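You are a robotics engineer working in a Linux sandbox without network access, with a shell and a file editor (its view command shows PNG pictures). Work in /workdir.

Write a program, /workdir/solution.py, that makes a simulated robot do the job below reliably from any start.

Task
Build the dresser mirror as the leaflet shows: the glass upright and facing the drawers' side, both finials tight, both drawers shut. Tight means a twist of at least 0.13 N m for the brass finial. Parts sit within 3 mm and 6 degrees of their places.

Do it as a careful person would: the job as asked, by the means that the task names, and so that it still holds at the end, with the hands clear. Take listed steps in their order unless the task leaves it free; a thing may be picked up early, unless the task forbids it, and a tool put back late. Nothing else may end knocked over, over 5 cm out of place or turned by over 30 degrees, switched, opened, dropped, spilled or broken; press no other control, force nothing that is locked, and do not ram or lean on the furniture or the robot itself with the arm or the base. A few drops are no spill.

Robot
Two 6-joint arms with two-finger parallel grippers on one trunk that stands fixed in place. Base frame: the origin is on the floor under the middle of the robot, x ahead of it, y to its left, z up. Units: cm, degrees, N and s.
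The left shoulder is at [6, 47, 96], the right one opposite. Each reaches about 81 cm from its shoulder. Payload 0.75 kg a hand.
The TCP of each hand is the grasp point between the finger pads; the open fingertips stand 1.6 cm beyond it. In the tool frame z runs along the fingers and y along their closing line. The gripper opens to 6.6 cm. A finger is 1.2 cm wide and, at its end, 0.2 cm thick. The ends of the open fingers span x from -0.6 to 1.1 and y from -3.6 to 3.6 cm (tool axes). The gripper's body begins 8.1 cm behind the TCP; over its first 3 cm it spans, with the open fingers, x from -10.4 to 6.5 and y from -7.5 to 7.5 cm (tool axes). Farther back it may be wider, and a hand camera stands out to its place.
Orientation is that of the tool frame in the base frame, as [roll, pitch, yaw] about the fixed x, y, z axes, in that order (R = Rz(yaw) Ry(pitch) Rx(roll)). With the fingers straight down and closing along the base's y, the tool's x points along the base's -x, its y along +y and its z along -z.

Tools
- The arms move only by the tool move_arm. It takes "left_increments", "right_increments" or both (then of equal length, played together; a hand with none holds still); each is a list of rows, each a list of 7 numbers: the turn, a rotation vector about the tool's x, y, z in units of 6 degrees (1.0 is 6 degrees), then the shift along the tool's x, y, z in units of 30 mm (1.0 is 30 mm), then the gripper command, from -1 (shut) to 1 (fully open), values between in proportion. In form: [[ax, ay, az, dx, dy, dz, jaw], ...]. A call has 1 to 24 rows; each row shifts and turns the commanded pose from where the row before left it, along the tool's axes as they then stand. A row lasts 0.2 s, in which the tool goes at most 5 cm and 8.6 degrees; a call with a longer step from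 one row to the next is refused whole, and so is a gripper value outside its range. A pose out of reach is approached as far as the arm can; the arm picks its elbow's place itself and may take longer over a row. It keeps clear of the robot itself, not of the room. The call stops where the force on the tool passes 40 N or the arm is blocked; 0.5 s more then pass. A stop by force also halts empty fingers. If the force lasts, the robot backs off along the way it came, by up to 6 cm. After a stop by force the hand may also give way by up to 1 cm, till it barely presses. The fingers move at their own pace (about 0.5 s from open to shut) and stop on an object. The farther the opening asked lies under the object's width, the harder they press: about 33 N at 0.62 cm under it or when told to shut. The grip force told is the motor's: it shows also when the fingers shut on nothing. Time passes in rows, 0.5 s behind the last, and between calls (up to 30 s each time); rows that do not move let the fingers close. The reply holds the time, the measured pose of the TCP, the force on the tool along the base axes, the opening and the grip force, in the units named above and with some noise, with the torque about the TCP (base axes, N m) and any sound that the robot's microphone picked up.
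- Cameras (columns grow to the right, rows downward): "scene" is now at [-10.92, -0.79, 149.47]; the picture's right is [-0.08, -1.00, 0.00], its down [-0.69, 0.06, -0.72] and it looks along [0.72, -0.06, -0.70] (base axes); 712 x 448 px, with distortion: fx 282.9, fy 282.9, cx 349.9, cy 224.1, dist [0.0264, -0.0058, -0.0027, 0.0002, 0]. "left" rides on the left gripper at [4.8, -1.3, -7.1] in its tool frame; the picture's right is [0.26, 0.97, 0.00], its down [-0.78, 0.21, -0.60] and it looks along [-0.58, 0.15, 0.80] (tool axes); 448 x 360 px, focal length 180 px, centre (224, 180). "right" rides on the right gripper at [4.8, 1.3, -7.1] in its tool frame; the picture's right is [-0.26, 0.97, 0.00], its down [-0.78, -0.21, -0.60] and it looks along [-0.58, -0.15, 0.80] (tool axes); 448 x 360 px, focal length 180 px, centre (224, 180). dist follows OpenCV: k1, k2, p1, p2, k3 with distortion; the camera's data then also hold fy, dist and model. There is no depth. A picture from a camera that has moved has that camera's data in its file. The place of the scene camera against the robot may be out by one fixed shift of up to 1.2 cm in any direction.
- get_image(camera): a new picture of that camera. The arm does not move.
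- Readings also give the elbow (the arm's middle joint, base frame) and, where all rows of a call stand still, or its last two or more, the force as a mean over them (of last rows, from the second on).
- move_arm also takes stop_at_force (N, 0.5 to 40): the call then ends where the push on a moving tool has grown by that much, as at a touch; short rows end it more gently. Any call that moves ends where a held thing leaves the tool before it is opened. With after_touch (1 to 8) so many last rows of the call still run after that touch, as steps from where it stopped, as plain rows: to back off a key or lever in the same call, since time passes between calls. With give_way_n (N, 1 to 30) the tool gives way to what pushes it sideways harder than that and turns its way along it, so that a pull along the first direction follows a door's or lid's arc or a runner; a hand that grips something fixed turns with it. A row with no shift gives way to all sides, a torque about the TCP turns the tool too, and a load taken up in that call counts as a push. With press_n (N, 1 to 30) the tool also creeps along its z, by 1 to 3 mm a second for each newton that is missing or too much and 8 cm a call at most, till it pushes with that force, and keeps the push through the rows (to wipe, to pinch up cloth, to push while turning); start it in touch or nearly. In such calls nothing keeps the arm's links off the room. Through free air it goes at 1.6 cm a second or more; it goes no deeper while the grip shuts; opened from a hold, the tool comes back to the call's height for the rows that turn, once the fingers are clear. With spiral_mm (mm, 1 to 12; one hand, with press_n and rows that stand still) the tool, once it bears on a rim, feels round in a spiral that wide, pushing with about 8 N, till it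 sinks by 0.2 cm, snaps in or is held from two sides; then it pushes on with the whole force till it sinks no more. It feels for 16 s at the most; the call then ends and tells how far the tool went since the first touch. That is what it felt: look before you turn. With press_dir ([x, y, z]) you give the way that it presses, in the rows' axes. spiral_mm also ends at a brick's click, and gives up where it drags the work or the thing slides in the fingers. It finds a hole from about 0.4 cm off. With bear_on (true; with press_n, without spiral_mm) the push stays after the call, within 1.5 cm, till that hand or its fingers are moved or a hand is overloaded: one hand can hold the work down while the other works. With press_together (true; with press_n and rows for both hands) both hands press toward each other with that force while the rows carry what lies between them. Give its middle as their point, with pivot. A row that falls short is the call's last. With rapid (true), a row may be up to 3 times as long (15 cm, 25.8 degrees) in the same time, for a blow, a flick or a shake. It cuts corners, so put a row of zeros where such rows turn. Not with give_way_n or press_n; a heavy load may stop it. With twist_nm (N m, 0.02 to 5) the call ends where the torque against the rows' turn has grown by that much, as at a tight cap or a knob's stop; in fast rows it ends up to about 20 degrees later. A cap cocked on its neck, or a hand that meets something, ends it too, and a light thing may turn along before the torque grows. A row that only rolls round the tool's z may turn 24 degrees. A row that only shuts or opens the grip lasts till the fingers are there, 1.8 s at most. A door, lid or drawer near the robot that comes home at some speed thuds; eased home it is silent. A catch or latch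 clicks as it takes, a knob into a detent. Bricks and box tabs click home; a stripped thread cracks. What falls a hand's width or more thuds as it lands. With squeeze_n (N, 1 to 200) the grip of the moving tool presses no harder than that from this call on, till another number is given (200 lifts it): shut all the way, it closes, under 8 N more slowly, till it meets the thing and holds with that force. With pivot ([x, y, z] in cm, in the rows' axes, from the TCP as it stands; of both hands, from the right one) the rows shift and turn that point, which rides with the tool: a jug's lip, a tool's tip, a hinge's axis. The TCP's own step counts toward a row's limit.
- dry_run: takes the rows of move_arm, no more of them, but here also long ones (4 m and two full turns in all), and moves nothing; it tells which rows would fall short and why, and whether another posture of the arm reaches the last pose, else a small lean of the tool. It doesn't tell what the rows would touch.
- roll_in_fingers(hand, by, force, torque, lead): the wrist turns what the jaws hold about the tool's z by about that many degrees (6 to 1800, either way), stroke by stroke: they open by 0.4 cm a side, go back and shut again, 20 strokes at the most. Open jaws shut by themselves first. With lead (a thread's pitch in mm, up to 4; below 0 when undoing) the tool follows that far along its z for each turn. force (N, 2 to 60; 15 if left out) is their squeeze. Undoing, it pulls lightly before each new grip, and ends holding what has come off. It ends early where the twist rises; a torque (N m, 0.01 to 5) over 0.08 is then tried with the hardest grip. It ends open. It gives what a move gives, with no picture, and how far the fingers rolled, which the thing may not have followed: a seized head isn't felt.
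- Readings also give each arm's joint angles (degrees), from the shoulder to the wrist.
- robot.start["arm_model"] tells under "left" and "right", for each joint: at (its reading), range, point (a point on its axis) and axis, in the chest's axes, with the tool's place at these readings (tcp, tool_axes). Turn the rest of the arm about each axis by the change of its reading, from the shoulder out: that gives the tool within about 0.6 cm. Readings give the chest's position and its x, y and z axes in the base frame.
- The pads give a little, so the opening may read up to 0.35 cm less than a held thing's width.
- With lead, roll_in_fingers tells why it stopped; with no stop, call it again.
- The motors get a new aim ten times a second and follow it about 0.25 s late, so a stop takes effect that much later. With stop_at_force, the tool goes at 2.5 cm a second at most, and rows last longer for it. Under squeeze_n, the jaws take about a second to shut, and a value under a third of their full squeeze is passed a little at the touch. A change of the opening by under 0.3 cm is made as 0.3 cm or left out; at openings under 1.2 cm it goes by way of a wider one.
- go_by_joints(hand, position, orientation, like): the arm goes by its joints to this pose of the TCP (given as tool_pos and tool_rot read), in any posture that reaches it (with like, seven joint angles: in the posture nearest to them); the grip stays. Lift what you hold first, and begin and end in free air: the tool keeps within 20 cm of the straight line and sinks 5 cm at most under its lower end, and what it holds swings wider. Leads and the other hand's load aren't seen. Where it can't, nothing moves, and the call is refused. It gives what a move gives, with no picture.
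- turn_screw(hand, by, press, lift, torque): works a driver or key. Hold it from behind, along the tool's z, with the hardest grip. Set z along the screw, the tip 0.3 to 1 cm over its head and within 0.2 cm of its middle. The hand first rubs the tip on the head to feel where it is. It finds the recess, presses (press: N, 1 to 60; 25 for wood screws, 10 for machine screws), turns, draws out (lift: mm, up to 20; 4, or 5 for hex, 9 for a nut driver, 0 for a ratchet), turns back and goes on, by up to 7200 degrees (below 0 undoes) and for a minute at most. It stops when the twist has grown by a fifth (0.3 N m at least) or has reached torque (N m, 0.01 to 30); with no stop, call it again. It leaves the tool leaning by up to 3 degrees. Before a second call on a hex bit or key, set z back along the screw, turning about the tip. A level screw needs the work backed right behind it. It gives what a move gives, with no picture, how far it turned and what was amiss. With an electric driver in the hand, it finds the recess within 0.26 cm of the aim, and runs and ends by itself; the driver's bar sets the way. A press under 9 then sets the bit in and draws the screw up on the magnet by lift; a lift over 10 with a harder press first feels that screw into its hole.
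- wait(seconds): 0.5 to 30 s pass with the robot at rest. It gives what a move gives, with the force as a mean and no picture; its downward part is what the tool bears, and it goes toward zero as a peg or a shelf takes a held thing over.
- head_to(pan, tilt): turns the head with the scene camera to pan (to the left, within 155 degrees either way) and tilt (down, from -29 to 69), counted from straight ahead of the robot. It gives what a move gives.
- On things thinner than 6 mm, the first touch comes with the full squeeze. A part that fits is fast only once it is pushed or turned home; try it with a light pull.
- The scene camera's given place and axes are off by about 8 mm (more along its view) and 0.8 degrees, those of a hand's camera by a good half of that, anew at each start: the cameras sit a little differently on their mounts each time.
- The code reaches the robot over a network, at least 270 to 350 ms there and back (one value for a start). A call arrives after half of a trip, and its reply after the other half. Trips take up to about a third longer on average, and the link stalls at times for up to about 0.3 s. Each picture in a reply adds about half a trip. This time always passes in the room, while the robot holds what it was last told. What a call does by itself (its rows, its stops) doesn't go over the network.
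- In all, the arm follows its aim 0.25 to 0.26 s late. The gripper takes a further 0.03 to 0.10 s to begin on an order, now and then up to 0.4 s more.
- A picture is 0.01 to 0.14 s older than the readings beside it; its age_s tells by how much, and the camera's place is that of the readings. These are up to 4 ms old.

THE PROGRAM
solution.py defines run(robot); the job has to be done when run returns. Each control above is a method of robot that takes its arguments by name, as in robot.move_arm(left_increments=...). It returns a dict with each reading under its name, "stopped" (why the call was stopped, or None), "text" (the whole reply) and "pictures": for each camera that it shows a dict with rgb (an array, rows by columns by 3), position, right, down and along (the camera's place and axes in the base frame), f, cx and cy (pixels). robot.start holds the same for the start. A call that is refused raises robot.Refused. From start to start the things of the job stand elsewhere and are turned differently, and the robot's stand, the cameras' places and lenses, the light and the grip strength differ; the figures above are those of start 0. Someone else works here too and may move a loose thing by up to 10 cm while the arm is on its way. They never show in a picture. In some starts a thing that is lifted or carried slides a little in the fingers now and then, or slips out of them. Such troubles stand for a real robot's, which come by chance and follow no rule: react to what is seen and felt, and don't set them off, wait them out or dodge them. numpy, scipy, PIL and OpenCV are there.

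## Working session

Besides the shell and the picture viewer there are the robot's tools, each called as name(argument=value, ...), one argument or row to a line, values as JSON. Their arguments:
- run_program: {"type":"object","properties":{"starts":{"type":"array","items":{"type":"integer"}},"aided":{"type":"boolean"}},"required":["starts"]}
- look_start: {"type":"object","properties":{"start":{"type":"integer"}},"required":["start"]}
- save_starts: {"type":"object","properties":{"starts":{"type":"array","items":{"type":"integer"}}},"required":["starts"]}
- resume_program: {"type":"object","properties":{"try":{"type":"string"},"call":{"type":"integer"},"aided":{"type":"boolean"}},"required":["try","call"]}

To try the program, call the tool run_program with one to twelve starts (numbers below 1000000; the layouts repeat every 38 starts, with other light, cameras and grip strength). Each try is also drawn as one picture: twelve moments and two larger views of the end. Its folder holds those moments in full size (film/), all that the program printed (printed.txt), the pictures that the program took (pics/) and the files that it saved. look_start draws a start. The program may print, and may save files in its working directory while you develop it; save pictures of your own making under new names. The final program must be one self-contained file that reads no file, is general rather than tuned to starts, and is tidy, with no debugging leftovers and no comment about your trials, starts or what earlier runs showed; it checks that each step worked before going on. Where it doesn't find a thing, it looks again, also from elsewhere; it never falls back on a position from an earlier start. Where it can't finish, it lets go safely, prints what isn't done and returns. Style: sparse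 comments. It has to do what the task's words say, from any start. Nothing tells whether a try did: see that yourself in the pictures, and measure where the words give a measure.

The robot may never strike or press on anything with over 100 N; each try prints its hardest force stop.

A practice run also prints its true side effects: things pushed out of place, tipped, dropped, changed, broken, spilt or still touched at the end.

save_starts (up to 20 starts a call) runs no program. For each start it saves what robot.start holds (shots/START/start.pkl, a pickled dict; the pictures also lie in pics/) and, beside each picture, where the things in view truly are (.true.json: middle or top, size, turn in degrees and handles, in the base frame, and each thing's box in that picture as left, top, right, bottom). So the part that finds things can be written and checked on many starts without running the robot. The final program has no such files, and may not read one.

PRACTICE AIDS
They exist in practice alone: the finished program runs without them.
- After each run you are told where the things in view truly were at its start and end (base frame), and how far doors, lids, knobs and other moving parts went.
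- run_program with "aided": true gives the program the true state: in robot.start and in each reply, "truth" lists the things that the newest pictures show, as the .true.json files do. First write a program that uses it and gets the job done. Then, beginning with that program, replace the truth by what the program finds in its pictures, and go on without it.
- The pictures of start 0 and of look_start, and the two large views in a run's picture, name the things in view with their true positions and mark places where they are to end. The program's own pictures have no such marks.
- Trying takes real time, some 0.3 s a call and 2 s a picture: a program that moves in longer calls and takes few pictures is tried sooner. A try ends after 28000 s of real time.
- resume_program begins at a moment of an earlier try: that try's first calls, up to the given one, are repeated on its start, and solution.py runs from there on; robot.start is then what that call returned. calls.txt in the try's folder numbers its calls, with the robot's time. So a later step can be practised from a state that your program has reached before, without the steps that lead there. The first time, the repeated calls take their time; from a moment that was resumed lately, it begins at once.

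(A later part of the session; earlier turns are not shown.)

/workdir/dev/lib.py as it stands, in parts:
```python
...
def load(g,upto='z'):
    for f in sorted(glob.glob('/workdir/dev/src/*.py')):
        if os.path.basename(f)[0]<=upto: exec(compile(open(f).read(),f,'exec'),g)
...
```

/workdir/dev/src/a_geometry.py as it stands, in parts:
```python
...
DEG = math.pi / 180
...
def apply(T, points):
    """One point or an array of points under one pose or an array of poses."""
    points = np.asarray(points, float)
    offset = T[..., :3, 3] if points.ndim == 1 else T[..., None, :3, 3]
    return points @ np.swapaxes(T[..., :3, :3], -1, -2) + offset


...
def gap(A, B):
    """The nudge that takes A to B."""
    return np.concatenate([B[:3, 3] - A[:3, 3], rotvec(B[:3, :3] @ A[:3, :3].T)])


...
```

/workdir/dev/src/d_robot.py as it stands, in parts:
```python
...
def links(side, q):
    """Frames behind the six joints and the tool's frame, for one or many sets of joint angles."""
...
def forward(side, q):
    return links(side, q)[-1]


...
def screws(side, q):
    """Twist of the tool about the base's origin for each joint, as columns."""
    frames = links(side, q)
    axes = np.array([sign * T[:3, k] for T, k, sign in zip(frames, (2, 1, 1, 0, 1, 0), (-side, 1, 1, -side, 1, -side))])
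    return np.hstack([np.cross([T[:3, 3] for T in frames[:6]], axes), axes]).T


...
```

```bash
cd /workdir/dev; cat src/i_world.py hooks.py ex5.py lib.py
```

```text
# ---------------------------------------------------------------- the scene

TABLE_SHAPE = Shape(box(-82, 77, -20.4, 60, -4, -BOARD_THICKNESS, TABLE), 50)


class Part(Frame):
    def __init__(self, belief, kind):
        super().__init__(belief, None, np.eye(4), np.zeros(6))
        self.kind, self.shape = kind, SHAPES[kind]
        self.known = self.fitted = False


class World:
    """The robot's readings and pictures, and all that follows from them."""

    def __init__(self, robot):
        self.robot, self.belief = robot, Belief()
        self.arms = [Arm(self, name) for name in SIDES]
        self.left, self.right = self.arms
        self.head = Frame(self.belief, None, np.eye(4), spread6((0.7, 0.7, 1.0), 0.7))
        self.head_told = np.eye(4)
        self.board = Part(self.belief, "board")
        kinds = ["plinth", "mirror", "upright", "upright", "rail", "drawer", "drawer", "finial", "finial"]
        self.parts = [Part(self.belief, kind) for kind in kinds]
        self.white = {}
        for arm in self.arms:
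            arm.take_reading(robot.start)

    def call(self, name, **arguments):
        reply = getattr(self.robot, name)(**arguments)
        for arm in self.arms:
            if arm.name + "_tool_pos" in reply:
                arm.take_reading(reply)
        return reply

    def of_kind(self, kind):
        return [p for p in self.parts if p.kind == kind]

    def known(self):
        return [p for p in [self.board] + self.parts if p.known]

    def placed(self):
        """All that pictures can show: the frames, and beside them their shapes with poses."""
        pairs = [(p, (p.shape, p.pose())) for p in self.known()]
        if self.board.known:
            pairs.append((None, (TABLE_SHAPE, self.board.pose())))
        for arm in self.arms:
            frames = links(arm.side, arm.angles())
            pairs += [(None, (HAND_SHAPE, frames[6])), (None, (FOREARM_SHAPE, frames[3]))]
            for s, finger in arm.fingers.items():
                T = frames[6] @ finger.mean
                pairs += [(finger, (FINGERS[s], T)), (None, (KNUCKLES[s], T))]
        return tuple(map(list, zip(*pairs)))

    def shoot(self, arm=None):
        """A new picture from that arm's camera, or from the head's."""
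        name = arm.name if arm else "scene"
        picture = Picture(self.call("get_image", camera=name)["pictures"][name])
        picture.camera = arm.camera if arm else self.head
        if not arm:
            self.head.mean = picture.told @ inv(self.head_told) @ self.head.mean
            self.head_told = picture.told
        self.balance(picture)
        return picture

    def balance(self, picture):
        """Sorts the picture's colours, with the board as the measure of grey."""
        C = picture.camera.pose()
        uv = np.mgrid[6:picture.width:12, 6:picture.height:12].reshape(2, -1).T
        material = cast(self.placed()[1], C[:3, 3], picture.rays(C, uv))[1]
        colours = picture.smooth[picture.pixels(uv[material == BOARD])]
        white = self.white.get(picture.camera, np.array([101.0, 105.0, 95.0]))
        tint = np.log((colours + 4) / white)
        colours = colours[np.ptp(tint, axis=1) < 0.25]
        if len(colours) >= 30:
            white = self.white[picture.camera] = np.median(colours, axis=0)
        picture.sort_colours(white)

    def fit(self, picture, frames):
        return Fit(picture, picture.camera, self.placed, frames)

    def absorb(self, picture):
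        """Updates the belief from all known parts in the picture; returns those that are not where expected."""
        frames, amiss = self.known(), []
        while True:
            fit = self.fit(picture, frames)
            poor = [f for f, s in fit.support.items() if s.share < 0.5]
            if not poor:
                return amiss
            fit.undo()
            worst = min(poor, key=lambda f: fit.support[f].share)
            frames.remove(worst)
            if fit.support[worst].amount > 25:
                amiss.append(worst)


# ---- dev only
import pickle, time
np.set_printoptions(precision=2,suppress=True,linewidth=200)
LOG=open('log.txt','w'); EVENTS=[]
def say(*a): print(*a,file=LOG,flush=True)
def deg6(d): return np.round(d/[1,1,1,DEG,DEG,DEG],2)
def truth_items(tr):
    out=[]; by=[t for t in tr if 'board' in t['name']]; byaw=by[0]['yaw']*DEG
    for t in tr:
        n=t['name'].split()[-1]; c=np.array(t['centre'],float); B=pose(rot(Z*t['yaw']*DEG),[c[0],c[1],74.9])
        if n in('plinth','rail','mirror','board'): out.append((n,B))
        if n=='drawer' and t['tilt']==0: out.append((n,B@shift(0,-3.25,0)))
        if n=='upright': out.append((n,pose(frame(rot(Z*byaw)@-X,Z),c)@shift(z=-8.45)))
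    return out
def from_truth(w,tr):
    for n,T in truth_items(tr):
        p=w.board if n=='board' else [p for p in w.of_kind(n) if not p.known][0]
        p.reset(None,T,spread6([.04,.04,.03],[.1,.1,.3]) if n!='upright' else spread6([.03,.1,.1],[.4,.1,.1])); p.known=True
def run(robot):
    w=World(robot); from_truth(w,robot.start['truth']); rng=np.random.default_rng(int(w.board.mean[0,3]*10+w.board.mean[1,3]+100))
    log=[]; pics=[]
    for arm in w.arms:
        pic=w.shoot(arm); w.fit(pic,list(arm.fingers.values())); w.absorb(pic)
    def reset(arm,q):
        T=forward(arm.side,q)
        r=w.call('go_by_joints',hand=arm.name,position=T[:3,3].tolist(),orientation=Rotation.from_matrix(T[:3,:3]).as_euler('xyz',degrees=True).tolist(),like=np.insert(np.degrees(q),2,0).tolist())
        arm.aim=q; return r
    REST=np.radians([-5,-25,110,0,85,0])
    for arm in w.arms: reset(arm,REST)
    def rec(arm,tag,target):
        log.append(dict(tag=tag,side=arm.side,aim=arm.aim,read=arm.joints.read,lead=arm.lead,target=target-arm.joints.error(),F=arm.force))
    def snap(arm,tag):
        name=arm.name; r=w.call('get_image',camera=name); pic=Picture(r['pictures'][name]); pic.camera=arm.camera; w.balance(pic)
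        T0=arm.camera.pose(); bad=w.absorb(pic); say(tag,deg6(gap(T0,arm.camera.pose())),[p.kind for p in bad],np.degrees(arm.joints.mean))
        pics.append((tag,name,{k:v for k,v in r.items() if k!='pictures'},r['pictures'][name],arm.lead,arm.camera.pose(),arm.camera.mean))
    for arm in w.arms:
        s=arm.side
        for rep in range(9):
            while True:
                p=np.array([rng.uniform(30,56),s*rng.uniform(-5,34),rng.uniform(95,104)])
                z=unit([rng.uniform(-.2,1),-s*rng.uniform(-.3,1),-1]); a=rng.uniform(-3.14,3.14)
                T=pose(frame(z,[math.cos(a),math.sin(a),0]),p); q=inverse(s,T)
                c=inv(w.board.pose())@T@arm.camera.mean; d=c[:3,:3]@[0,-.4,1]; hit=c[:3,3]-d*c[2,3]/d[2]
                way=forward(s,np.linspace(arm.angles(),q,20))
                if not np.isnan(q).any() and d[2]<-.6 and abs(hit[0])<30 and abs(hit[1])<12 and q[4]>.35 and q[2]>.5 and abs(q[3])<1.3 and abs(q[5])<2.8 and q[4]<2.05 and apply(way,[[0,0,2],[-11,0,-9]])[...,2].min()>92: break
            arm.follow(arm.paced([arm.angles(),q]),still=2); rec(arm,'far',q)
            arm.settle(q); rec(arm,'settled',q); snap(arm,'a')
            for k in range(4):
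                d=np.radians(rng.choice([-1,1],6)*[1.5,1.5,2,2,2,2]) if k%2==0 else -d
                q=q+d; arm.follow(np.linspace(arm.angles(),q,7)[1:],still=3); rec(arm,'slow',q); arm.learn(q)
                if k<2 and rep%2==0: snap(arm,'b')
            for k in range(2):
                T=nudged(arm.pose(),np.r_[rng.normal(size=3)*.25,rng.normal(size=3)*.01]); path=arm.line(T); q=path[-1]
                arm.follow(path,still=1); errs=[]
                for i in range(4):
                    rec(arm,f'fine{i}',q); errs.append(norm(gap(arm.pose(),T)[:3])); miss=arm.learn(q)
                    if i<3: arm.follow([q-miss*.6,q-miss*.2,q],still=1)
                say('fine',np.array(errs))
        arm.follow(arm.paced([arm.angles(),REST]))
        pickle.dump((log,pics),open('log.pkl','wb'))
import sys,glob,pickle,json,time,os
import numpy as np
np.set_printoptions(precision=2,suppress=True,linewidth=200)
def load(g,upto='z'):
    for f in sorted(glob.glob('/workdir/dev/src/*.py')):
        if os.path.basename(f)[0]<=upto: exec(compile(open(f).read(),f,'exec'),g)
def tile(ims,cols,out='/tmp/m.png'):
    import cv2
    H=max(i.shape[0] for i in ims); W=max(i.shape[1] for i in ims)
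    ims=[cv2.copyMakeBorder(i,0,H-i.shape[0],0,W-i.shape[1],0) for i in ims]
    while len(ims)%cols: ims.append(np.zeros_like(ims[0]))
    cv2.imwrite(out,np.vstack([np.hstack(ims[i:i+cols]) for i in range(0,len(ims),cols)]))
def alltruth(s):
    out={}
    for c in ('scene','left','right'):
        for t in json.load(open(f'/workdir/shots/{s}/pics/000_{c}.true.json'))['things']: out[t['name'],tuple(t['centre'])]=t
    return list(out.values())
```

```bash
cd /workdir; head -c 6000 runs/008_start1/log.txt; echo; for s in 2 4 6 8 11; do echo == $s; grep -c . runs/008_start$s/log.txt; grep "\['" runs/008_start$s/log.txt | cut -c1-100; done; ls runs/008_start1; tail -5 runs/008_start1/calls.txt
```

```text
a [ 0.09  0.19  0.31 -0.14 -0.18  0.3 ] [] [-0.12 -0.25  0.32  1.94 -0.71  1.04 -0.07 -0.14 -0.11 -0.07  0.1   0.08]
b [-0.02  0.01  0.09 -0.14  0.05 -0.09] [] [-0.16 -0.31  0.33  2.02 -0.72  0.93 -0.04 -0.16 -0.12 -0.    0.12  0.02]
b [ 0.07  0.07  0.01  0.04 -0.02  0.09] [] [-0.23 -0.33  0.33  2.06 -0.72  0.85 -0.1  -0.14 -0.1  -0.09  0.11  0.04]
fine [0.07 0.07 0.15 0.17]
fine [0.16 0.18 0.22 0.17]
a [ 0.01 -0.02 -0.31  0.46 -0.04 -0.08] [] [-0.25 -0.25  0.38  2.04 -0.72  0.82 -0.01  0.12  0.15 -0.04 -0.05 -0.06]
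fine [0.1  0.07 0.22 0.14]
fine [0.19 0.28 0.05 0.08]
a [-0.05  0.07 -0.02  0.32 -0.13  0.13] [] [-0.23 -0.24  0.39  1.98 -0.65  0.82  0.04 -0.    0.08 -0.05  0.17  0.01]
b [-0.03  0.01  0.01 -0.03 -0.05  0.03] [] [-0.21 -0.25  0.41  1.95 -0.65  0.84  0.04 -0.02  0.07 -0.06  0.16  0.05]
b [-0.01  0.02 -0.03  0.07 -0.01  0.05] [] [-0.21 -0.25  0.41  1.94 -0.64  0.84  0.04 -0.    0.09 -0.06  0.18  0.06]
fine [0.15 0.16 0.08 0.12]
fine [0.05 0.03 0.06 0.06]
a [ 0.11  0.11 -0.1   0.09 -0.12  0.01] [] [-0.26 -0.23  0.46  1.92 -0.71  0.78 -0.09  0.04  0.11 -0.13 -0.09  0.02]
fine [0.1  0.08 0.03 0.02]
fine [0.18 0.1  0.17 0.11]
a [ 0.18  0.18  0.28 -0.29 -0.45  0.05] [] [-0.39 -0.19  0.35  2.05 -0.73  0.6  -0.19 -0.09 -0.22  0.06 -0.07 -0.15]
b [ 0.02  0.04  0.04 -0.1  -0.03 -0.01] [] [-0.42 -0.17  0.32  2.09 -0.72  0.56 -0.21 -0.1  -0.22  0.12 -0.05 -0.19]
b [ 0.02  0.06  0.01 -0.    0.02 -0.01] [] [-0.44 -0.16  0.3   2.11 -0.72  0.53 -0.23 -0.09 -0.19  0.11 -0.01 -0.22]
fine [0.06 0.07 0.19 0.04]
fine [0.06 0.03 0.03 0.04]
a [-0.07 -0.04  0.06 -0.12 -0.01  0.05] [] [-0.42 -0.16  0.31  2.1  -0.72  0.55  0.07 -0.08 -0.02  0.06  0.04  0.09]
fine [0.07 0.09 0.1  0.1 ]
fine [0.19 0.29 0.14 0.23]
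a [ 0.14  0.04  0.03 -0.14 -0.28  0.47] [] [-0.44 -0.18  0.36  2.1  -0.84  0.57 -0.04 -0.01  0.   -0.01 -0.36  0.1 ]
b [-0.    0.01 -0.02 -0.01 -0.04  0.07] [] [-0.44 -0.2   0.39  2.1  -0.86  0.57 -0.03 -0.01  0.05 -0.01 -0.39  0.09]
b [-0.   -0.    0.04 -0.06 -0.07  0.05] [] [-0.44 -0.21  0.41  2.1  -0.88  0.58 -0.02 -0.04  0.04  0.01 -0.4   0.08]
fine [0.07 0.07 0.05 0.2 ]
fine [0.08 0.13 0.08 0.13]
a [-0.06 -0.02 -0.05  0.09  0.09 -0.12] [] [-0.44 -0.22  0.42  2.1  -0.87  0.57  0.06 -0.    0.07  0.04  0.03 -0.07]
fine [0.04 0.05 0.08 0.12]
fine [0.04 0.01 0.09 0.09]
a [ 0.16  0.14  0.15 -0.16 -0.22  0.29] [] [-0.48 -0.23  0.42  2.12 -0.9   0.54 -0.19 -0.07 -0.08 -0.05 -0.09  0.08]
b [-0.    0.02  0.02  0.02 -0.   -0.04] [] [-0.48 -0.23  0.42  2.13 -0.89  0.53 -0.18 -0.09 -0.07 -0.04 -0.04  0.02]
b [ 0.03  0.01  0.03 -0.03 -0.04  0.01] [] [-0.48 -0.23  0.41  2.13 -0.89  0.52 -0.18 -0.07 -0.09 -0.02 -0.06 -0.01]
fine [0.33 0.22 0.2  0.15]
fine [0.39 0.14 0.04 0.19]
a [-0.06  0.21  0.04 -0.18  0.95  0.45] [] [ 0.36  0.64 -0.91 -1.91  1.76  1.45  0.04  0.03 -0.01  0.11  0.16  0.09]
b [ 0.02  0.03  0.04 -0.07  0.03  0.05] [] [ 0.4   0.67 -1.   -1.96  1.81  1.53  0.05  0.03 -0.05  0.07  0.16  0.1 ]
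b [ 0.01  0.02  0.04  0.04  0.06 -0.02] [] [ 0.41  0.68 -1.04 -1.95  1.85  1.58  0.04  0.02 -0.06  0.1   0.16  0.11]
fine [0.14 0.04 0.06 0.07]
fine [0.21 0.05 0.08 0.03]
a [ 0.09  0.02 -0.01 -0.38  0.22 -0.11] [] [ 0.34  0.78 -1.17 -1.83  2.03  1.37  0.01  0.02 -0.03 -0.03  0.09 -0.07]
fine [0.07 0.06 0.06 0.13]
fine [0.15 0.09 0.13 0.12]
a [-0.01 -0.02 -0.07 -0.29  0.22  0.18] [] [ 0.37  0.83 -1.17 -1.84  2.07  1.34  0.    0.02  0.06 -0.02  0.09 -0.15]
b [ 0.01 -0.01  0.02 -0.07  0.04  0.02] [] [ 0.37  0.84 -1.18 -1.85  2.09  1.35 -0.01  0.01  0.04 -0.03  0.12 -0.16]
b [ 0.   -0.02 -0.03 -0.1   0.08  0.04] [] [ 0.37  0.85 -1.19 -1.84  2.11  1.34 -0.01  0.02  0.06 -0.03  0.14 -0.2 ]
fine [0.07 0.15 0.11 0.13]
fine [0.17 0.09 0.13 0.22]
a [ 0.12 -0.    0.15  0.28 -0.25  0.08] [] [ 0.34  0.82 -1.2  -1.84  2.07  1.27 -0.05 -0.05 -0.16 -0.13 -0.12 -0.08]
fine [0.13 0.04 0.39 0.07]
fine [0.25 0.13 0.07 0.15]
a [ 0.02  0.02 -0.05 -0.34  0.05 -0.06] [] [ 0.38  0.87 -1.2  -1.95  2.05  1.42  0.03  0.08 -0.05 -0.13  0.04  0.09]
b [ 0.03 -0.    0.   -0.07  0.07 -0.01] [] [ 0.39  0.9  -1.23 -1.97  2.05  1.46  0.02  0.1  -0.1  -0.11  0.1   0.09]
b [ 0.02  0.02  0.02 -0.03 -0.01  0.02] [] [ 0.4   0.92 -1.24 -1.99  2.05  1.49  0.02  0.1  -0.14 -0.11  0.1   0.07]
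fine [0.06 0.12 0.12 0.17]
fine [0.18 0.07 0.13 0.09]
a [-0.02  0.05 -0.13 -0.18  0.15 -0.06] [] [ 0.43  0.9  -1.2  -2.04  2.01  1.56  0.08  0.1   0.06 -0.05 -0.14  0.07]
fine [0.15 0.11 0.07 0.13]
fine [0.18 0.1  0.08 0.08]
a [-0.01  0.02  0.02 -0.06  0.08 -0.01] [] [ 0.44  0.9  -1.21 -2.05  2.03  1.6   0.02  0.   -0.05 -0.02  0.09  0.07]
b [ 0.02 -0.01  0.01 -0.07 -0.04 -0.01] [] [ 0.44  0.91 -1.21 -2.06  2.03  1.61  0.01  0.02 -0.07 -0.09  0.06  0.06]
b [-0.01  0.01  0.   -0.03  0.04  0.02] [] [ 0.45  0.91 -1.22 -2.07  2.03  1.62  0.02  0.02 -0.08 -0.08  0.1   0.06]
fine [0.07 0.07 0.06 0.06]
fine [0.12 0.11 0.08 0.08]
a [ 0.05 -0.05  0.16  0.19  0.06  0.09] [] [ 0.42  0.89 -1.21 -2.02  2.03  1.57 -0.07 -0.07 -0.17  0.12  0.07 -0.18]
fine [0.15 0.14 0.06 0.05]
fine [0.28 0.08 0.05 0.08]
a [-0.05 -0.01 -0.04 -0.06  0.21  0.02] [] [ 0.42  0.89 -1.21 -2.03  2.04  1.59  0.    0.02  0.04 -0.05  0.09  0.09]
b [-0.    0.01  0.    0.01  0.08 -0.02] [] [ 0.42  0.89 -1.21 -2.03  2.05  1.6   0.    0.04  0.01 -0.04  0.12  0.13]
b [ 0.   -0.    0.    0.    0.04 -0.  ] [] [ 0.42  0.9  -1.22 -2.03  2.05  1.61 -0.    0.04 -0.   -0.03  0.13  0.13]
fine [0.15 0.15 0.05 0.16]
fine [0.17 0.18 0.14 0.12]

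== 2
74
== 4
74
== 6
74
== 8
74
== 11
74
calls.txt
film
film.png
log.pkl
log.txt
pics
printed.txt
solution.py
344 675.0 s move_arm
345 676.8 s move_arm
346 678.5 s move_arm
347 680.1 s move_arm
348 684.3 s move_arm
```

```bash
cd /workdir/dev; cat > /tmp/an8.py <<'E'
import sys; sys.path.insert(0,'/workdir/dev')
from lib import *
load(globals())
def loads(side,q):
    frames, S = links(side, q), screws(side, q)
    out=[]
    for joints,point in ((2,frames[2][:3,3]),(3,frames[3][:3,3]),(6,apply(frames[6],(0,0,-10))),(6,apply(frames[6],(-5,0,-10)))):
        l=np.zeros(6); l[:joints]=-(S[2]+np.cross(S[3:].T,point)[:,2])[:joints]/30; out.append(l)
    out[3]=out[3]-out[2]
    return np.array(out)
D={}
for s in (1,2,4,6,8,11):
    log,pics=pickle.load(open(f'/workdir/runs/008_start{s}/log.pkl','rb'))
    D[s]=log
for j in range(6):
    print('joint',j)
    for s in D:
      for side in (1,-1):
        R=[r for r in D[s] if r['tag']=='slow' and r['side']==side]
        L=np.array([loads(side,r['read'])[:,j] for r in R]); ld=L[:,0]*.5+L[:,1]*.5+L[:,2]
        lead=np.array([r['lead'][j] for r in R]); y=np.degrees([r['read'][j]-r['aim'][j] for r in R])
        A=np.column_stack([np.ones(len(R)),ld,-lead,-lead*np.abs(ld)]) if j in(1,2,3,4) else np.column_stack([np.ones(len(R)),-lead])
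        c=np.linalg.lstsq(A,y,rcond=None)[0]
        print(s,side,c,'res %.3f'%np.std(y-A@c),'load %.2f %.2f'%(ld.mean(),ld.std()),'mean y %.2f fr %.2f'%(y.mean(),-(y*lead).mean()))
E
OMP_NUM_THREADS=1 python3 /tmp/an8.py
```

```text
joint 0
1 1 [-0.01  0.12] res 0.111 load 0.00 0.00 mean y -0.01 fr 0.12
1 -1 [-0.05  0.15] res 0.123 load 0.00 0.00 mean y -0.05 fr 0.15
2 1 [-0.01  0.15] res 0.114 load 0.00 0.00 mean y -0.01 fr 0.15
2 -1 [-0.08  0.16] res 0.121 load 0.00 0.00 mean y -0.08 fr 0.16
4 1 [-0.05  0.13] res 0.084 load 0.00 0.00 mean y -0.05 fr 0.13
4 -1 [-0.22  0.15] res 0.139 load 0.00 0.00 mean y -0.22 fr 0.15
6 1 [0.01 0.14] res 0.119 load 0.00 0.00 mean y 0.01 fr 0.14
6 -1 [-0.02  0.18] res 0.110 load 0.00 0.00 mean y -0.02 fr 0.18
8 1 [0.07 0.14] res 0.116 load 0.00 0.00 mean y 0.07 fr 0.14
8 -1 [0.07 0.07] res 0.169 load 0.00 0.00 mean y 0.07 fr 0.07
11 1 [-0.07  0.11] res 0.142 load 0.00 0.00 mean y -0.07 fr 0.11
11 -1 [-0.02  0.11] res 0.123 load 0.00 0.00 mean y -0.02 fr 0.11
joint 1
1 1 [0.07 0.48 0.32 0.28] res 0.123 load 2.42 0.40 mean y 1.23 fr 0.99
1 -1 [-0.1   0.52  0.33  0.27] res 0.147 load 2.17 0.64 mean y 1.03 fr 0.91
2 1 [0.64 0.22 0.23 0.32] res 0.183 load 2.57 0.48 mean y 1.20 fr 1.05
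2 -1 [0.17 0.37 0.21 0.33] res 0.157 load 2.54 0.40 mean y 1.10 fr 1.04
4 1 [0.06 0.49 0.31 0.32] res 0.110 load 2.40 0.41 mean y 1.23 fr 1.07
4 -1 [0.2  0.5  0.42 0.27] res 0.164 load 2.05 0.63 mean y 1.22 fr 0.96
6 1 [0.07 0.48 0.39 0.27] res 0.181 load 2.42 0.61 mean y 1.22 fr 1.05
6 -1 [-0.24  0.59  0.55  0.2 ] res 0.158 load 2.50 0.66 mean y 1.24 fr 1.04
8 1 [-0.09  0.49  0.27  0.32] res 0.159 load 2.59 0.37 mean y 1.18 fr 1.10
8 -1 [0.03 0.45 0.2  0.31] res 0.163 load 2.09 0.73 mean y 0.96 fr 0.84
11 1 [0.14 0.45 0.35 0.29] res 0.166 load 2.15 0.55 mean y 1.11 fr 0.97
11 -1 [-0.08  0.45  0.27  0.29] res 0.152 load 1.97 0.52 mean y 0.81 fr 0.83
joint 2
1 1 [-0.68  0.66  3.1  -1.72] res 0.204 load 1.57 0.05 mean y 0.34 fr 0.41
1 -1 [-1.41  1.21  0.72 -0.31] res 0.263 load 1.49 0.06 mean y 0.39 fr 0.28
2 1 [-0.08  0.45  0.54 -0.16] res 0.414 load 1.53 0.09 mean y 0.60 fr 0.30
2 -1 [-1.65  1.5  -0.14  0.34] res 0.266 load 1.58 0.05 mean y 0.73 fr 0.41
4 1 [ 0.01  0.34  0.46 -0.05] res 0.214 load 1.57 0.05 mean y 0.55 fr 0.39
4 -1 [-0.01  0.14  0.57 -0.17] res 0.183 load 1.53 0.09 mean y 0.20 fr 0.31
6 1 [ 0.26  0.14  0.49 -0.07] res 0.322 load 1.56 0.07 mean y 0.48 fr 0.38
6 -1 [ 0.74 -0.23 -1.69  1.24] res 0.277 load 1.56 0.07 mean y 0.39 fr 0.24
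8 1 [ 1.14 -0.31 -0.43  0.49] res 0.262 load 1.58 0.07 mean y 0.66 fr 0.35
8 -1 [ 0.18  0.17  0.56 -0.15] res 0.243 load 1.55 0.05 mean y 0.44 fr 0.33
11 1 [-0.26  0.38  1.67 -0.89] res 0.273 load 1.55 0.07 mean y 0.32 fr 0.30
11 -1 [ 0.4   0.03 -0.3   0.47] res 0.185 load 1.54 0.06 mean y 0.44 fr 0.42
joint 3
1 1 [-0.12  1.99  0.17 -0.27] res 0.200 load 0.05 0.11 mean y -0.01 fr 0.15
1 -1 [ 0.07  2.01  0.11 -0.24] res 0.250 load -0.05 0.11 mean y -0.03 fr 0.09
2 1 [0.04 2.07 0.08 0.54] res 0.221 load 0.03 0.08 mean y 0.10 fr 0.13
2 -1 [ 0.1   0.83  0.23 -1.25] res 0.219 load -0.01 0.09 mean y 0.10 fr 0.13
4 1 [ 0.09  0.88  0.16 -0.11] res 0.284 load 0.04 0.10 mean y 0.13 fr 0.15
4 -1 [ 0.23  2.62  0.37 -1.7 ] res 0.314 load -0.00 0.10 mean y 0.22 fr 0.23
6 1 [0.03 1.54 0.02 0.92] res 0.163 load 0.05 0.10 mean y 0.12 fr 0.12
6 -1 [-0.12  1.86  0.02  1.  ] res 0.233 load 0.03 0.13 mean y -0.07 fr 0.15
8 1 [0.11 1.1  0.18 0.3 ] res 0.211 load 0.02 0.09 mean y 0.13 fr 0.20
8 -1 [-0.15  0.7   0.07  0.35] res 0.307 load -0.04 0.12 mean y -0.18 fr 0.11
11 1 [0.03 1.65 0.07 0.36] res 0.200 load 0.04 0.10 mean y 0.10 fr 0.11
11 -1 [-0.1   1.06  0.38 -1.31] res 0.262 load -0.04 0.10 mean y -0.15 fr 0.25
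joint 4
1 1 [-0.02  1.18  0.16 -0.14] res 0.194 load 0.10 0.05 mean y 0.10 fr 0.15
1 -1 [ 0.09  0.08  0.2  -0.02] res 0.161 load 0.05 0.08 mean y 0.09 fr 0.20
2 1 [-0.06  0.85  0.26  0.25] res 0.273 load 0.05 0.10 mean y -0.01 fr 0.29
2 -1 [-0.16  0.33  0.22 -0.62] res 0.254 load 0.10 0.03 mean y -0.13 fr 0.16
4 1 [-0.01 -0.8   0.22  0.12] res 0.172 load 0.11 0.05 mean y -0.10 fr 0.23
4 -1 [ 0.08 -0.27  0.16 -0.01] res 0.224 load 0.09 0.10 mean y 0.06 fr 0.16
6 1 [-0.19  1.25  0.18 -0.29] res 0.251 load 0.09 0.06 mean y -0.08 fr 0.16
6 -1 [ 0.06  1.13  0.28 -0.27] res 0.221 load 0.08 0.06 mean y 0.16 fr 0.27
8 1 [-0.28  1.85  0.06  0.78] res 0.264 load 0.11 0.07 mean y -0.08 fr 0.15
8 -1 [-0.11  1.27  0.35 -0.97] res 0.215 load 0.11 0.07 mean y 0.02 fr 0.25
11 1 [-0.01  0.96  0.26 -1.23] res 0.265 load 0.07 0.07 mean y 0.06 fr 0.16
11 -1 [ 0.04  0.77  0.37 -1.3 ] res 0.202 load 0.10 0.06 mean y 0.11 fr 0.25
joint 5
1 1 [-0.04  0.12] res 0.261 load 0.00 0.00 mean y -0.04 fr 0.12
1 -1 [-0.02  0.03] res 0.298 load -0.00 0.00 mean y -0.02 fr 0.03
2 1 [-0.16  0.17] res 0.255 load 0.00 0.00 mean y -0.16 fr 0.17
2 -1 [-0.12  0.18] res 0.233 load 0.00 0.00 mean y -0.12 fr 0.18
4 1 [-0.11  0.14] res 0.335 load 0.00 0.00 mean y -0.11 fr 0.14
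4 -1 [-0.4   0.08] res 0.426 load 0.00 0.00 mean y -0.40 fr 0.08
6 1 [-0.03  0.16] res 0.245 load 0.00 0.00 mean y -0.03 fr 0.16
6 -1 [0.05 0.19] res 0.208 load 0.00 0.00 mean y 0.05 fr 0.19
8 1 [0.06 0.17] res 0.257 load -0.00 0.00 mean y 0.06 fr 0.17
8 -1 [0.17 0.05] res 0.366 load 0.00 0.00 mean y 0.17 fr 0.05
11 1 [-0.11  0.17] res 0.261 load 0.00 0.00 mean y -0.11 fr 0.17
11 -1 [0.01 0.08] res 0.364 load -0.00 0.00 mean y 0.01 fr 0.08
```

```bash
cd /workdir/dev; cat >> /tmp/an8.py <<'E'
print()
SAG=np.array([0,.48,.3,1.5,.8,0]); FR=np.array([.13,.32,.35,.15,.2,.13]); LF=np.array([0,.29,0,0,0,0])
for s,side in ((1,1),(4,-1)):
  for r in D[s]:
    if r['side']!=side: continue
    L=loads(side,r['read']); ld=L[0]*.5+L[1]*.5+L[2]
    y=np.degrees(r['read']-r['aim'])-SAG*ld
    fr=FR+LF*np.abs(ld)
    print('%-8s'%r['tag'],r['lead'].astype(int),y+r['lead']*fr,'  miss',np.degrees(r['target']-r['read']),'F',np.round(r['F']))
E
OMP_NUM_THREADS=1 python3 /tmp/an8.py | tail -n +80 | head -75
```

```text
far      [ 1  1  1 -1 -1  1] [-0.1  -0.04  0.02 -0.01 -0.03 -0.34]   miss [ 0.11 -0.09 -0.01 -0.03 -0.03  0.35] F [0. 1. 3.]
settled  [ 1 -1  1 -1  1  1] [ 0.11 -0.38  0.2  -0.06  0.12  0.35]   miss [ 0.05  0.13 -0.22 -0.08 -0.13  0.03] F [ 2. -3. -2.]
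slow     [ 1 -1 -1  1  1  1] [ 0.21 -0.12  0.11 -0.36  0.18  0.49]   miss [-0.07 -0.17 -0.46  0.5  -0.17 -0.14] F [ 0.  0. -6.]
slow     [-1  1  1 -1 -1 -1] [ 0.05 -0.03 -0.13  0.12  0.04 -0.2 ]   miss [ 0.07  0.06  0.26 -0.42 -0.14  0.42] F [ 1. -1.  4.]
slow     [ 1  1  1 -1  1 -1] [ 0.12  0.15 -0.29 -0.39  0.07  0.13]   miss [ 0.02 -0.19  0.18  0.47  0.13 -0.3 ] F [ 2. -1.  3.]
slow     [-1 -1 -1  1 -1  1] [ 0.14 -0.05  0.19 -0.   -0.38  0.02]   miss [-0.12 -0.15 -0.32 -0.28  0.35  0.3 ] F [-1. -1. -5.]
fine0    [ 1 -1  1 -1 -1  1] [ 0.07  0.08 -0.31 -0.22  0.05  0.26]   miss [ 0.09 -0.14  0.19  0.   -0.42 -0.25] F [ 6. -6.  2.]
fine1    [ 1 -1  1 -1 -1 -1] [ 0.17 -0.09 -0.17 -0.56  0.01  0.22]   miss [-0.11  0.17 -0.14  0.35  0.03 -0.13] F [ 6. -6.  1.]
fine2    [-1  1 -1  1 -1 -1] [ 0.12 -0.02  0.17 -0.3  -0.1   0.17]   miss [ 0.03  0.18 -0.01  0.17  0.11  0.05] F [-6.  4. -2.]
fine3    [-1  1 -1  1  1 -1] [-0.05 -0.07  0.1   0.21 -0.26 -0.33]   miss [ 0.16  0.05  0.06 -0.5   0.29  0.49] F [-4.  4. -1.]
fine0    [ 1  1  1  1 -1 -1] [ 0.02  0.13 -0.22  0.04 -0.07  0.34]   miss [ 0.07 -0.21  0.05  0.16 -0.13 -0.65] F [ 1. -1.  4.]
fine1    [ 1 -1  1  1 -1 -1] [-0.04  0.05 -0.1   0.13 -0.17  0.08]   miss [ 0.06 -0.17 -0.12 -0.09  0.09  0.25] F [ 4. -5. -0.]
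fine2    [ 1 -1 -1 -1  1  1] [-0.15 -0.21 -0.04  0.05  0.26 -0.14]   miss [ 0.11  0.26  0.15 -0.46 -0.49  0.38] F [ 1. -1. -3.]
fine3    [ 1  1  1 -1 -1  1] [ 0.08 -0.11 -0.18 -0.17  0.1   0.15]   miss [-0.23  0.19  0.02  0.21 -0.07 -0.28] F [ 2. -1.  4.]
far      [ 1  1 -1 -1  1 -1] [-0.03  0.12 -0.06 -0.11  0.26  0.13]   miss [-0.01 -0.39 -0.17 -0.07 -0.16 -0.12] F [-2.  7. -1.]
settled  [-1  1 -1  1  1 -1] [ 0.1   0.31 -0.   -0.24  0.06 -0.03]   miss [-0.05  0.14 -0.12 -0.06  0.12  0.09] F [-3.  9. -2.]
slow     [-1  1 -1 -1  1 -1] [-0.02  0.04  0.04  0.15 -0.21 -0.27]   miss [ 0.11  0.23 -0.04 -0.41  0.26  0.23] F [-3. 12. -2.]
slow     [ 1 -1  1  1 -1  1] [ 0.14 -0.23  0.38  0.04 -0.17  0.3 ]   miss [-0.04 -0.05 -0.32 -0.11  0.   -0.27] F [ 1. -1. -4.]
slow     [ 1 -1  1  1 -1  1] [-0.12 -0.03 -0.2   0.03  0.01 -0.25]   miss [ 0.24 -0.26  0.54  0.   -0.17  0.52] F [  2. -12.   0.]
slow     [-1  1 -1 -1  1 -1] [-0.05 -0.01  0.18 -0.03 -0.14  0.09]   miss [-0.05  0.09 -0.29  0.13  0.07 -0.38] F [-3. 11. -2.]
fine0    [ 1  1 -1  1  1  1] [-0.04 -0.05  0.17 -0.11 -0.35 -0.1 ]   miss [-0.04  0.03 -0.01  0.07  0.21  0.03] F [-1. 11. -2.]
fine1    [ 1  1 -1  1  1  1] [ 0.01  0.04  0.02 -0.08 -0.26  0.06]   miss [-0.05 -0.1   0.15 -0.02 -0.08 -0.15] F [-2. 10. -2.]
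fine2    [-1 -1  1  1 -1 -1] [-0.04  0.07 -0.26  0.26 -0.14 -0.19]   miss [ 0.03 -0.23  0.13 -0.34  0.07  0.33] F [  2. -12.   0.]
fine3    [-1 -1  1 -1  1  1] [-0.07  0.2  -0.38 -0.04  0.12 -0.21]   miss [ 0.03 -0.14  0.13  0.13 -0.4   0.13] F [  3. -11.  -1.]
fine0    [-1 -1  1 -1 -1  1] [ 0.   -0.03 -0.32 -0.22 -0.09  0.09]   miss [-0.07  0.17 -0.03  0.17  0.11 -0.28] F [  3. -12.   1.]
fine1    [-1  1  1  1  1 -1] [-0.05  0.12  0.06 -0.    0.    0.04]   miss [ 0.05 -0.04 -0.38  0.12  0.07 -0.15] F [-1.  3.  2.]
fine2    [-1  1 -1  1  1 -1] [-0.08  0.21 -0.2   0.14  0.2  -0.19]   miss [ 0.03 -0.09  0.26 -0.14 -0.2   0.23] F [-2. 11. -2.]
fine3    [-1 -1  1 -1 -1  1] [-0.16  0.05 -0.28 -0.02  0.06 -0.05]   miss [ 0.08 -0.06  0.23 -0.18 -0.09  0.1 ] F [ 2. -7. -2.]
far      [-1 -1  1  1 -1  1] [-0.04  0.05 -0.24  0.32  0.   -0.46]   miss [ 0.   -0.54  0.28 -0.33 -0.06  0.44] F [  1. -10.  -1.]
settled  [-1 -1  1  1 -1 -1] [-0.1  -0.17  0.19 -0.53 -0.26  0.35]   miss [-0.05  0.05 -0.17  0.57  0.07 -0.6 ] F [ 2. -5. -1.]
slow     [-1 -1  1  1 -1 -1] [-0.12  0.09  0.    0.1  -0.41 -0.21]   miss [-0.01 -0.27  0.02 -0.07  0.26 -0.01] F [ 2. -6. -2.]
slow     [ 1  1 -1 -1  1  1] [-0.15  0.01 -0.03 -0.   -0.28 -0.26]   miss [ 0.22  0.13 -0.08 -0.27  0.35  0.39] F [-1.  4.  0.]
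slow     [-1 -1  1 -1 -1  1] [-0.01  0.11 -0.17 -0.28  0.11  0.11]   miss [-0.16 -0.23  0.21  0.26 -0.56 -0.34] F [ 2. -9. -0.]
slow     [ 1  1 -1  1  1 -1] [ 0.03  0.02  0.17 -0.33 -0.02  0.34]   miss [-0.09  0.04 -0.3   0.37  0.01 -0.48] F [-2.  9. -1.]
fine0    [-1  1 -1  1  1 -1] [ 0.01 -0.01  0.53 -0.61 -0.53  0.36]   miss [ 0.    0.02 -0.38  0.3   0.49 -0.04] F [-3.  7. -2.]
fine1    [-1  1 -1  1  1 -1] [-0.15  0.06 -0.    0.13 -0.1  -0.42]   miss [ 0.16 -0.07  0.52 -0.74 -0.42  0.77] F [-2.  5.  1.]
fine2    [ 1 -1  1 -1 -1  1] [-0.19  0.02 -0.13  0.04 -0.11 -0.21]   miss [ 0.14 -0.06  0.04 -0.24  0.14  0.19] F [ 3. -8. -2.]
fine3    [ 1 -1  1 -1  1  1] [ 0.1  -0.04  0.04 -0.55  0.17  0.31]   miss [-0.28  0.07 -0.17  0.58 -0.32 -0.52] F [ 2. -5. -2.]
fine0    [ 1 -1  1  1 -1 -1] [-0.03 -0.03 -0.03  0.26  0.01 -0.38]   miss [ 0.12 -0.04  0.07 -0.27  0.01  0.12] F [ 2. -7. -2.]
fine1    [ 1 -1  1 -1 -1  1] [-0.13 -0.05 -0.05 -0.13 -0.06  0.06]   miss [ 0.1   0.02  0.02 -0.29  0.06  0.19] F [ 3. -7. -1.]
fine2    [ 1 -1  1 -1  1  1] [-0.24 -0.19  0.08  0.21 -0.02 -0.1 ]   miss [ 0.11  0.14 -0.12 -0.33  0.15  0.16] F [  3. -10.  -0.]
fine3    [ 1  1 -1 -1  1  1] [-0.1  -0.01  0.01  0.09  0.22 -0.31]   miss [-0.13 -0.    0.04  0.11 -0.24  0.21] F [-2.  9. -2.]
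far      [-1  1 -1  1  1 -1] [-0.    0.04 -0.1   0.22  0.25 -0.26]   miss [-0.02 -0.23  0.01 -0.2  -0.1   0.18] F [-8. 13. -1.]
settled  [ 1  1  1 -1  1  1] [ 0.12  0.2  -0.06  0.07  0.35 -0.37]   miss [-0.08  0.03  0.    0.02 -0.16  0.29] F [-3.  2.  1.]
slow     [ 1 -1 -1 -1  1  1] [-0.01 -0.06 -0.08  0.21  0.16 -0.26]   miss [ 0.04 -0.25 -0.23 -0.17 -0.01  0.19] F [ 1.  2. -4.]
slow     [-1  1  1  1 -1 -1] [-0.12 -0.04  0.19 -0.01 -0.41 -0.08]   miss [ 0.03  0.26 -0.14  0.18  0.13 -0.45] F [-1.  0.  3.]
slow     [ 1 -1  1 -1 -1  1] [ 0.02 -0.06 -0.1  -0.28 -0.06  0.01]   miss [-0.04 -0.26  0.27  0.37 -0.31 -0.06] F [  6. -10.  -2.]
slow     [-1  1 -1  1  1 -1] [-0.09  0.11 -0.24  0.19  0.26 -0.38]   miss [ 0.01 -0.1   0.09 -0.34 -0.06  0.33] F [-4.  6.  1.]
fine0    [-1 -1  1  1 -1 -1] [-0.02 -0.04 -0.38 -0.07  0.11 -0.33]   miss [-0.06 -0.11  0.26  0.27 -0.15 -0.04] F [  8. -14.   1.]
fine1    [-1 -1  1  1 -1 -1] [-0.06 -0.15 -0.15  0.08  0.01 -0.38]   miss [ 0.04  0.11 -0.23 -0.15  0.1   0.05] F [  8. -13.   1.]
fine2    [-1  1 -1 -1  1  1] [-0.08 -0.   -0.12 -0.12  0.09 -0.06]   miss [ 0.02  0.09 -0.14 -0.03  0.18 -0.06] F [-1.  0.  2.]
fine3    [-1  1 -1 -1  1 -1] [-0.12 -0.14  0.14 -0.1  -0.27 -0.28]   miss [ 0.04  0.14 -0.26 -0.02  0.36 -0.07] F [-2.  3.  1.]
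fine0    [ 1 -1  1 -1 -1  1] [-0.08 -0.03 -0.18 -0.06 -0.15 -0.37]   miss [ 0.09 -0.25  0.19 -0.03 -0.05  0.34] F [  9. -14.   0.]
fine1    [ 1 -1  1 -1 -1  1] [-0.07  0.06 -0.15 -0.22 -0.31 -0.51]   miss [-0.01 -0.1  -0.03  0.15  0.17  0.15] F [  7. -11.  -1.]
fine2    [ 1 -1  1  1  1  1] [-0.05 -0.24  0.38  0.05 -0.41 -0.1 ]   miss [-0.01  0.3  -0.52 -0.    0.11 -0.41] F [  8. -13.  -0.]
fine3    [ 1  1 -1  1  1 -1] [ 0.01  0.07 -0.07  0.19  0.26 -0.15]   miss [-0.06 -0.19  0.33 -0.14 -0.67 -0.14] F [-7. 11. -2.]
far      [-1 -1  1  1  1 -1] [ 0.09  0.13 -0.57 -0.05  0.32 -0.26]   miss [-0.16 -0.66  0.67  0.08 -0.28  0.24] F [10. -4.  0.]
settled  [ 1  1 -1  1  1 -1] [ 0.05  0.16 -0.07 -0.01 -0.03 -0.34]   miss [-0.07 -0.06  0.01 -0.02  0.18  0.13] F [-6.  2. -2.]
slow     [ 1 -1 -1 -1 -1 -1] [-0.14 -0.17 -0.05 -0.17  0.07 -0.2 ]   miss [ 0.15  0.08 -0.07 -0.02 -0.13 -0.13] F [-2.  0. -3.]
slow     [-1  1  1  1  1  1] [ 0.16  0.11 -0.44 -0.26  0.3   0.21]   miss [-0.27 -0.07  0.21  0.28 -0.28 -0.22] F [ 1. -0.  4.]
slow     [ 1  1  1  1  1 -1] [ 0.01  0.21 -0.52 -0.16  0.4  -0.02]   miss [-0.03 -0.14  0.14 -0.06 -0.12 -0.08] F [ 0. -0.  2.]
slow     [-1 -1 -1 -1 -1  1] [-0.05 -0.   -0.05  0.    0.1  -0.36]   miss [ 0.18 -0.24 -0.15 -0.19  0.07  0.55] F [-0.  0. -4.]
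fine0    [ 1 -1  1  1 -1  1] [ 0.04  0.02 -0.37 -0.25  0.17 -0.04]   miss [-0.07 -0.03 -0.01  0.18 -0.08 -0.29] F [10. -3.  2.]
fine1    [-1 -1  1  1 -1 -1] [ 0.   -0.04 -0.23 -0.34  0.14  0.07]   miss [ 0.    0.06 -0.13  0.08  0.03 -0.16] F [ 5. -3. -2.]
fine2    [-1  1 -1  1 -1 -1] [-0.12  0.2  -0.12  0.02 -0.   -0.29]   miss [ 0.12  0.05  0.13 -0.36  0.14  0.36] F [-8.  2. -3.]
fine3    [ 1  1  1 -1  1  1] [ 0.09  0.15 -0.23 -0.37  0.13 -0.1 ]   miss [-0.1   0.05 -0.05  0.39  0.14 -0.02] F [ 1. -0.  2.]
fine0    [ 1 -1  1 -1 -1  1] [ 0.08 -0.02 -0.27 -0.37 -0.06  0.  ]   miss [ 0.01 -0.1   0.05  0.03  0.01 -0.1 ] F [10. -3.  1.]
fine1    [ 1 -1  1 -1 -1 -1] [ 0.1   0.06 -0.32 -0.42 -0.04 -0.09]   miss [-0.01 -0.07  0.06  0.04 -0.03 -0.13] F [ 5. -2. -1.]
fine2    [ 1 -1  1 -1 -1 -1] [ 0.12  0.08 -0.3  -0.46 -0.03  0.06]   miss [-0.03 -0.02 -0.01  0.04 -0.01 -0.14] F [ 9. -3.  0.]
fine3    [ 1 -1  1 -1 -1 -1] [ 0.14  0.03 -0.26 -0.5   0.01  0.2 ]   miss [-0.03  0.05 -0.05  0.05 -0.04 -0.15] F [ 5. -4. -1.]
far      [ 1 -1  1 -1 -1  1] [-0.13 -0.84 -0.09  0.09 -0.26 -0.45]   miss [ 0.03  0.26 -0.02 -0.15  0.2   0.36] F [ 3. -4.  2.]
settled  [ 1 -1 -1  1 -1 -1] [-0.01 -0.03 -0.17 -0.02 -0.23  0.03]   miss [-0.03  0.05  0.03  0.15 -0.03 -0.03] F [ 1. -2. -3.]
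slow     [ 1  1 -1 -1  1 -1] [-0.14 -0.01  0.17 -0.33 -0.03  0.1 ]   miss [ 0.15  0.31 -0.35 -0.06  0.22 -0.06] F [-4.  7. -1.]
slow     [-1 -1  1  1 -1  1] [-0.25  0.05 -0.3   0.2   0.03 -0.3 ]   miss [ 0.07 -0.33  0.44 -0.19 -0.3   0.5 ] F [ 6. -7.  2.]
slow     [-1  1 -1  1  1 -1] [-0.24  0.11 -0.09  0.27  0.17 -0.47]   miss [ 0.01 -0.02  0.03 -0.09 -0.08  0.37] F [-6.  6. -3.]
```

```bash
cd /workdir/dev; cat > /tmp/an8b.py <<'E'
exec(open('/tmp/an8.py').read().split('for j in range(6)')[0])
SAG=np.array([0,.48,.3,1.5,.8,0]); FR=np.array([.13,.32,.35,.15,.2,.13]); LF=np.array([0,.29,0,0,0,0])
for tags in (['slow'],['fine0'],['fine1','fine2','fine3'],['far']):
  E=[];Q=[]
  for s in D:
    for r in D[s]:
      if r['tag'] not in tags: continue
      side=r['side']; L=loads(side,r['read']); ld=L[0]*.5+L[1]*.5+L[2]
      pred=r['aim']+np.radians(SAG*ld-r['lead']*(FR+LF*np.abs(ld)))
      A=forward(side,pred); d=gap(A,forward(side,r['read'])); E.append(np.r_[d[:3],d[3:]/DEG]); Q.append((r['read']-pred)/DEG)
  E=np.array(E);Q=np.array(Q); print(tags,'cart sd',E.std(0),'mean',E.mean(0),'joint sd',Q.std(0)); 
  if tags==['slow']: print(np.corrcoef(E.T)); print(np.corrcoef(Q.T)); print('lag1',[round(np.corrcoef(E[1:,k],E[:-1,k])[0,1],2) for k in range(6)])
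E
OMP_NUM_THREADS=1 python3 /tmp/an8b.py; sed -n 20,30p /workdir/runs/008_start1/calls.txt
```

```text
['slow'] cart sd [0.09 0.08 0.11 0.18 0.17 0.16] mean [ 0.03 -0.02 -0.    0.   -0.02 -0.03] joint sd [0.15 0.2  0.31 0.28 0.26 0.33]
[[ 1.    0.1   0.13  0.09 -0.26  0.04]
 [ 0.1   1.    0.    0.2  -0.06  0.09]
 [ 0.13  0.    1.    0.15 -0.44 -0.02]
 [ 0.09  0.2   0.15  1.   -0.   -0.12]
 [-0.26 -0.06 -0.44 -0.    1.    0.01]
 [ 0.04  0.09 -0.02 -0.12  0.01  1.  ]]
[[ 1.   -0.11  0.06 -0.55  0.07  0.67]
 [-0.11  1.   -0.75 -0.    0.47 -0.11]
 [ 0.06 -0.75  1.    0.12 -0.72 -0.  ]
 [-0.55 -0.    0.12  1.   -0.2  -0.8 ]
 [ 0.07  0.47 -0.72 -0.2   1.    0.12]
 [ 0.67 -0.11 -0.   -0.8   0.12  1.  ]]
lag1 [np.float64(0.49), np.float64(0.31), np.float64(0.23), np.float64(0.03), np.float64(0.04), np.float64(0.06)]
['fine0'] cart sd [0.09 0.08 0.13 0.19 0.18 0.16] mean [ 0.03 -0.02 -0.01  0.04 -0.03 -0.05] joint sd [0.15 0.2  0.33 0.3  0.26 0.37]
['fine1', 'fine2', 'fine3'] cart sd [0.1  0.08 0.14 0.19 0.18 0.18] mean [ 0.02 -0.01  0.    0.02 -0.03 -0.04] joint sd [0.13 0.2  0.32 0.29 0.25 0.35]
['far'] cart sd [0.09 0.08 0.13 0.17 0.18 0.16] mean [ 0.03 -0.03  0.01 -0.02 -0.03 -0.04] joint sd [0.13 0.21 0.3  0.25 0.22 0.33]
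20 35.6 s move_arm
21 37.3 s move_arm
22 39.0 s move_arm
23 40.4 s move_arm
24 42.0 s move_arm
25 43.7 s move_arm
26 45.4 s move_arm
27 51.0 s move_arm
28 56.5 s move_arm
29 58.1 s move_arm
30 59.8 s move_arm
```

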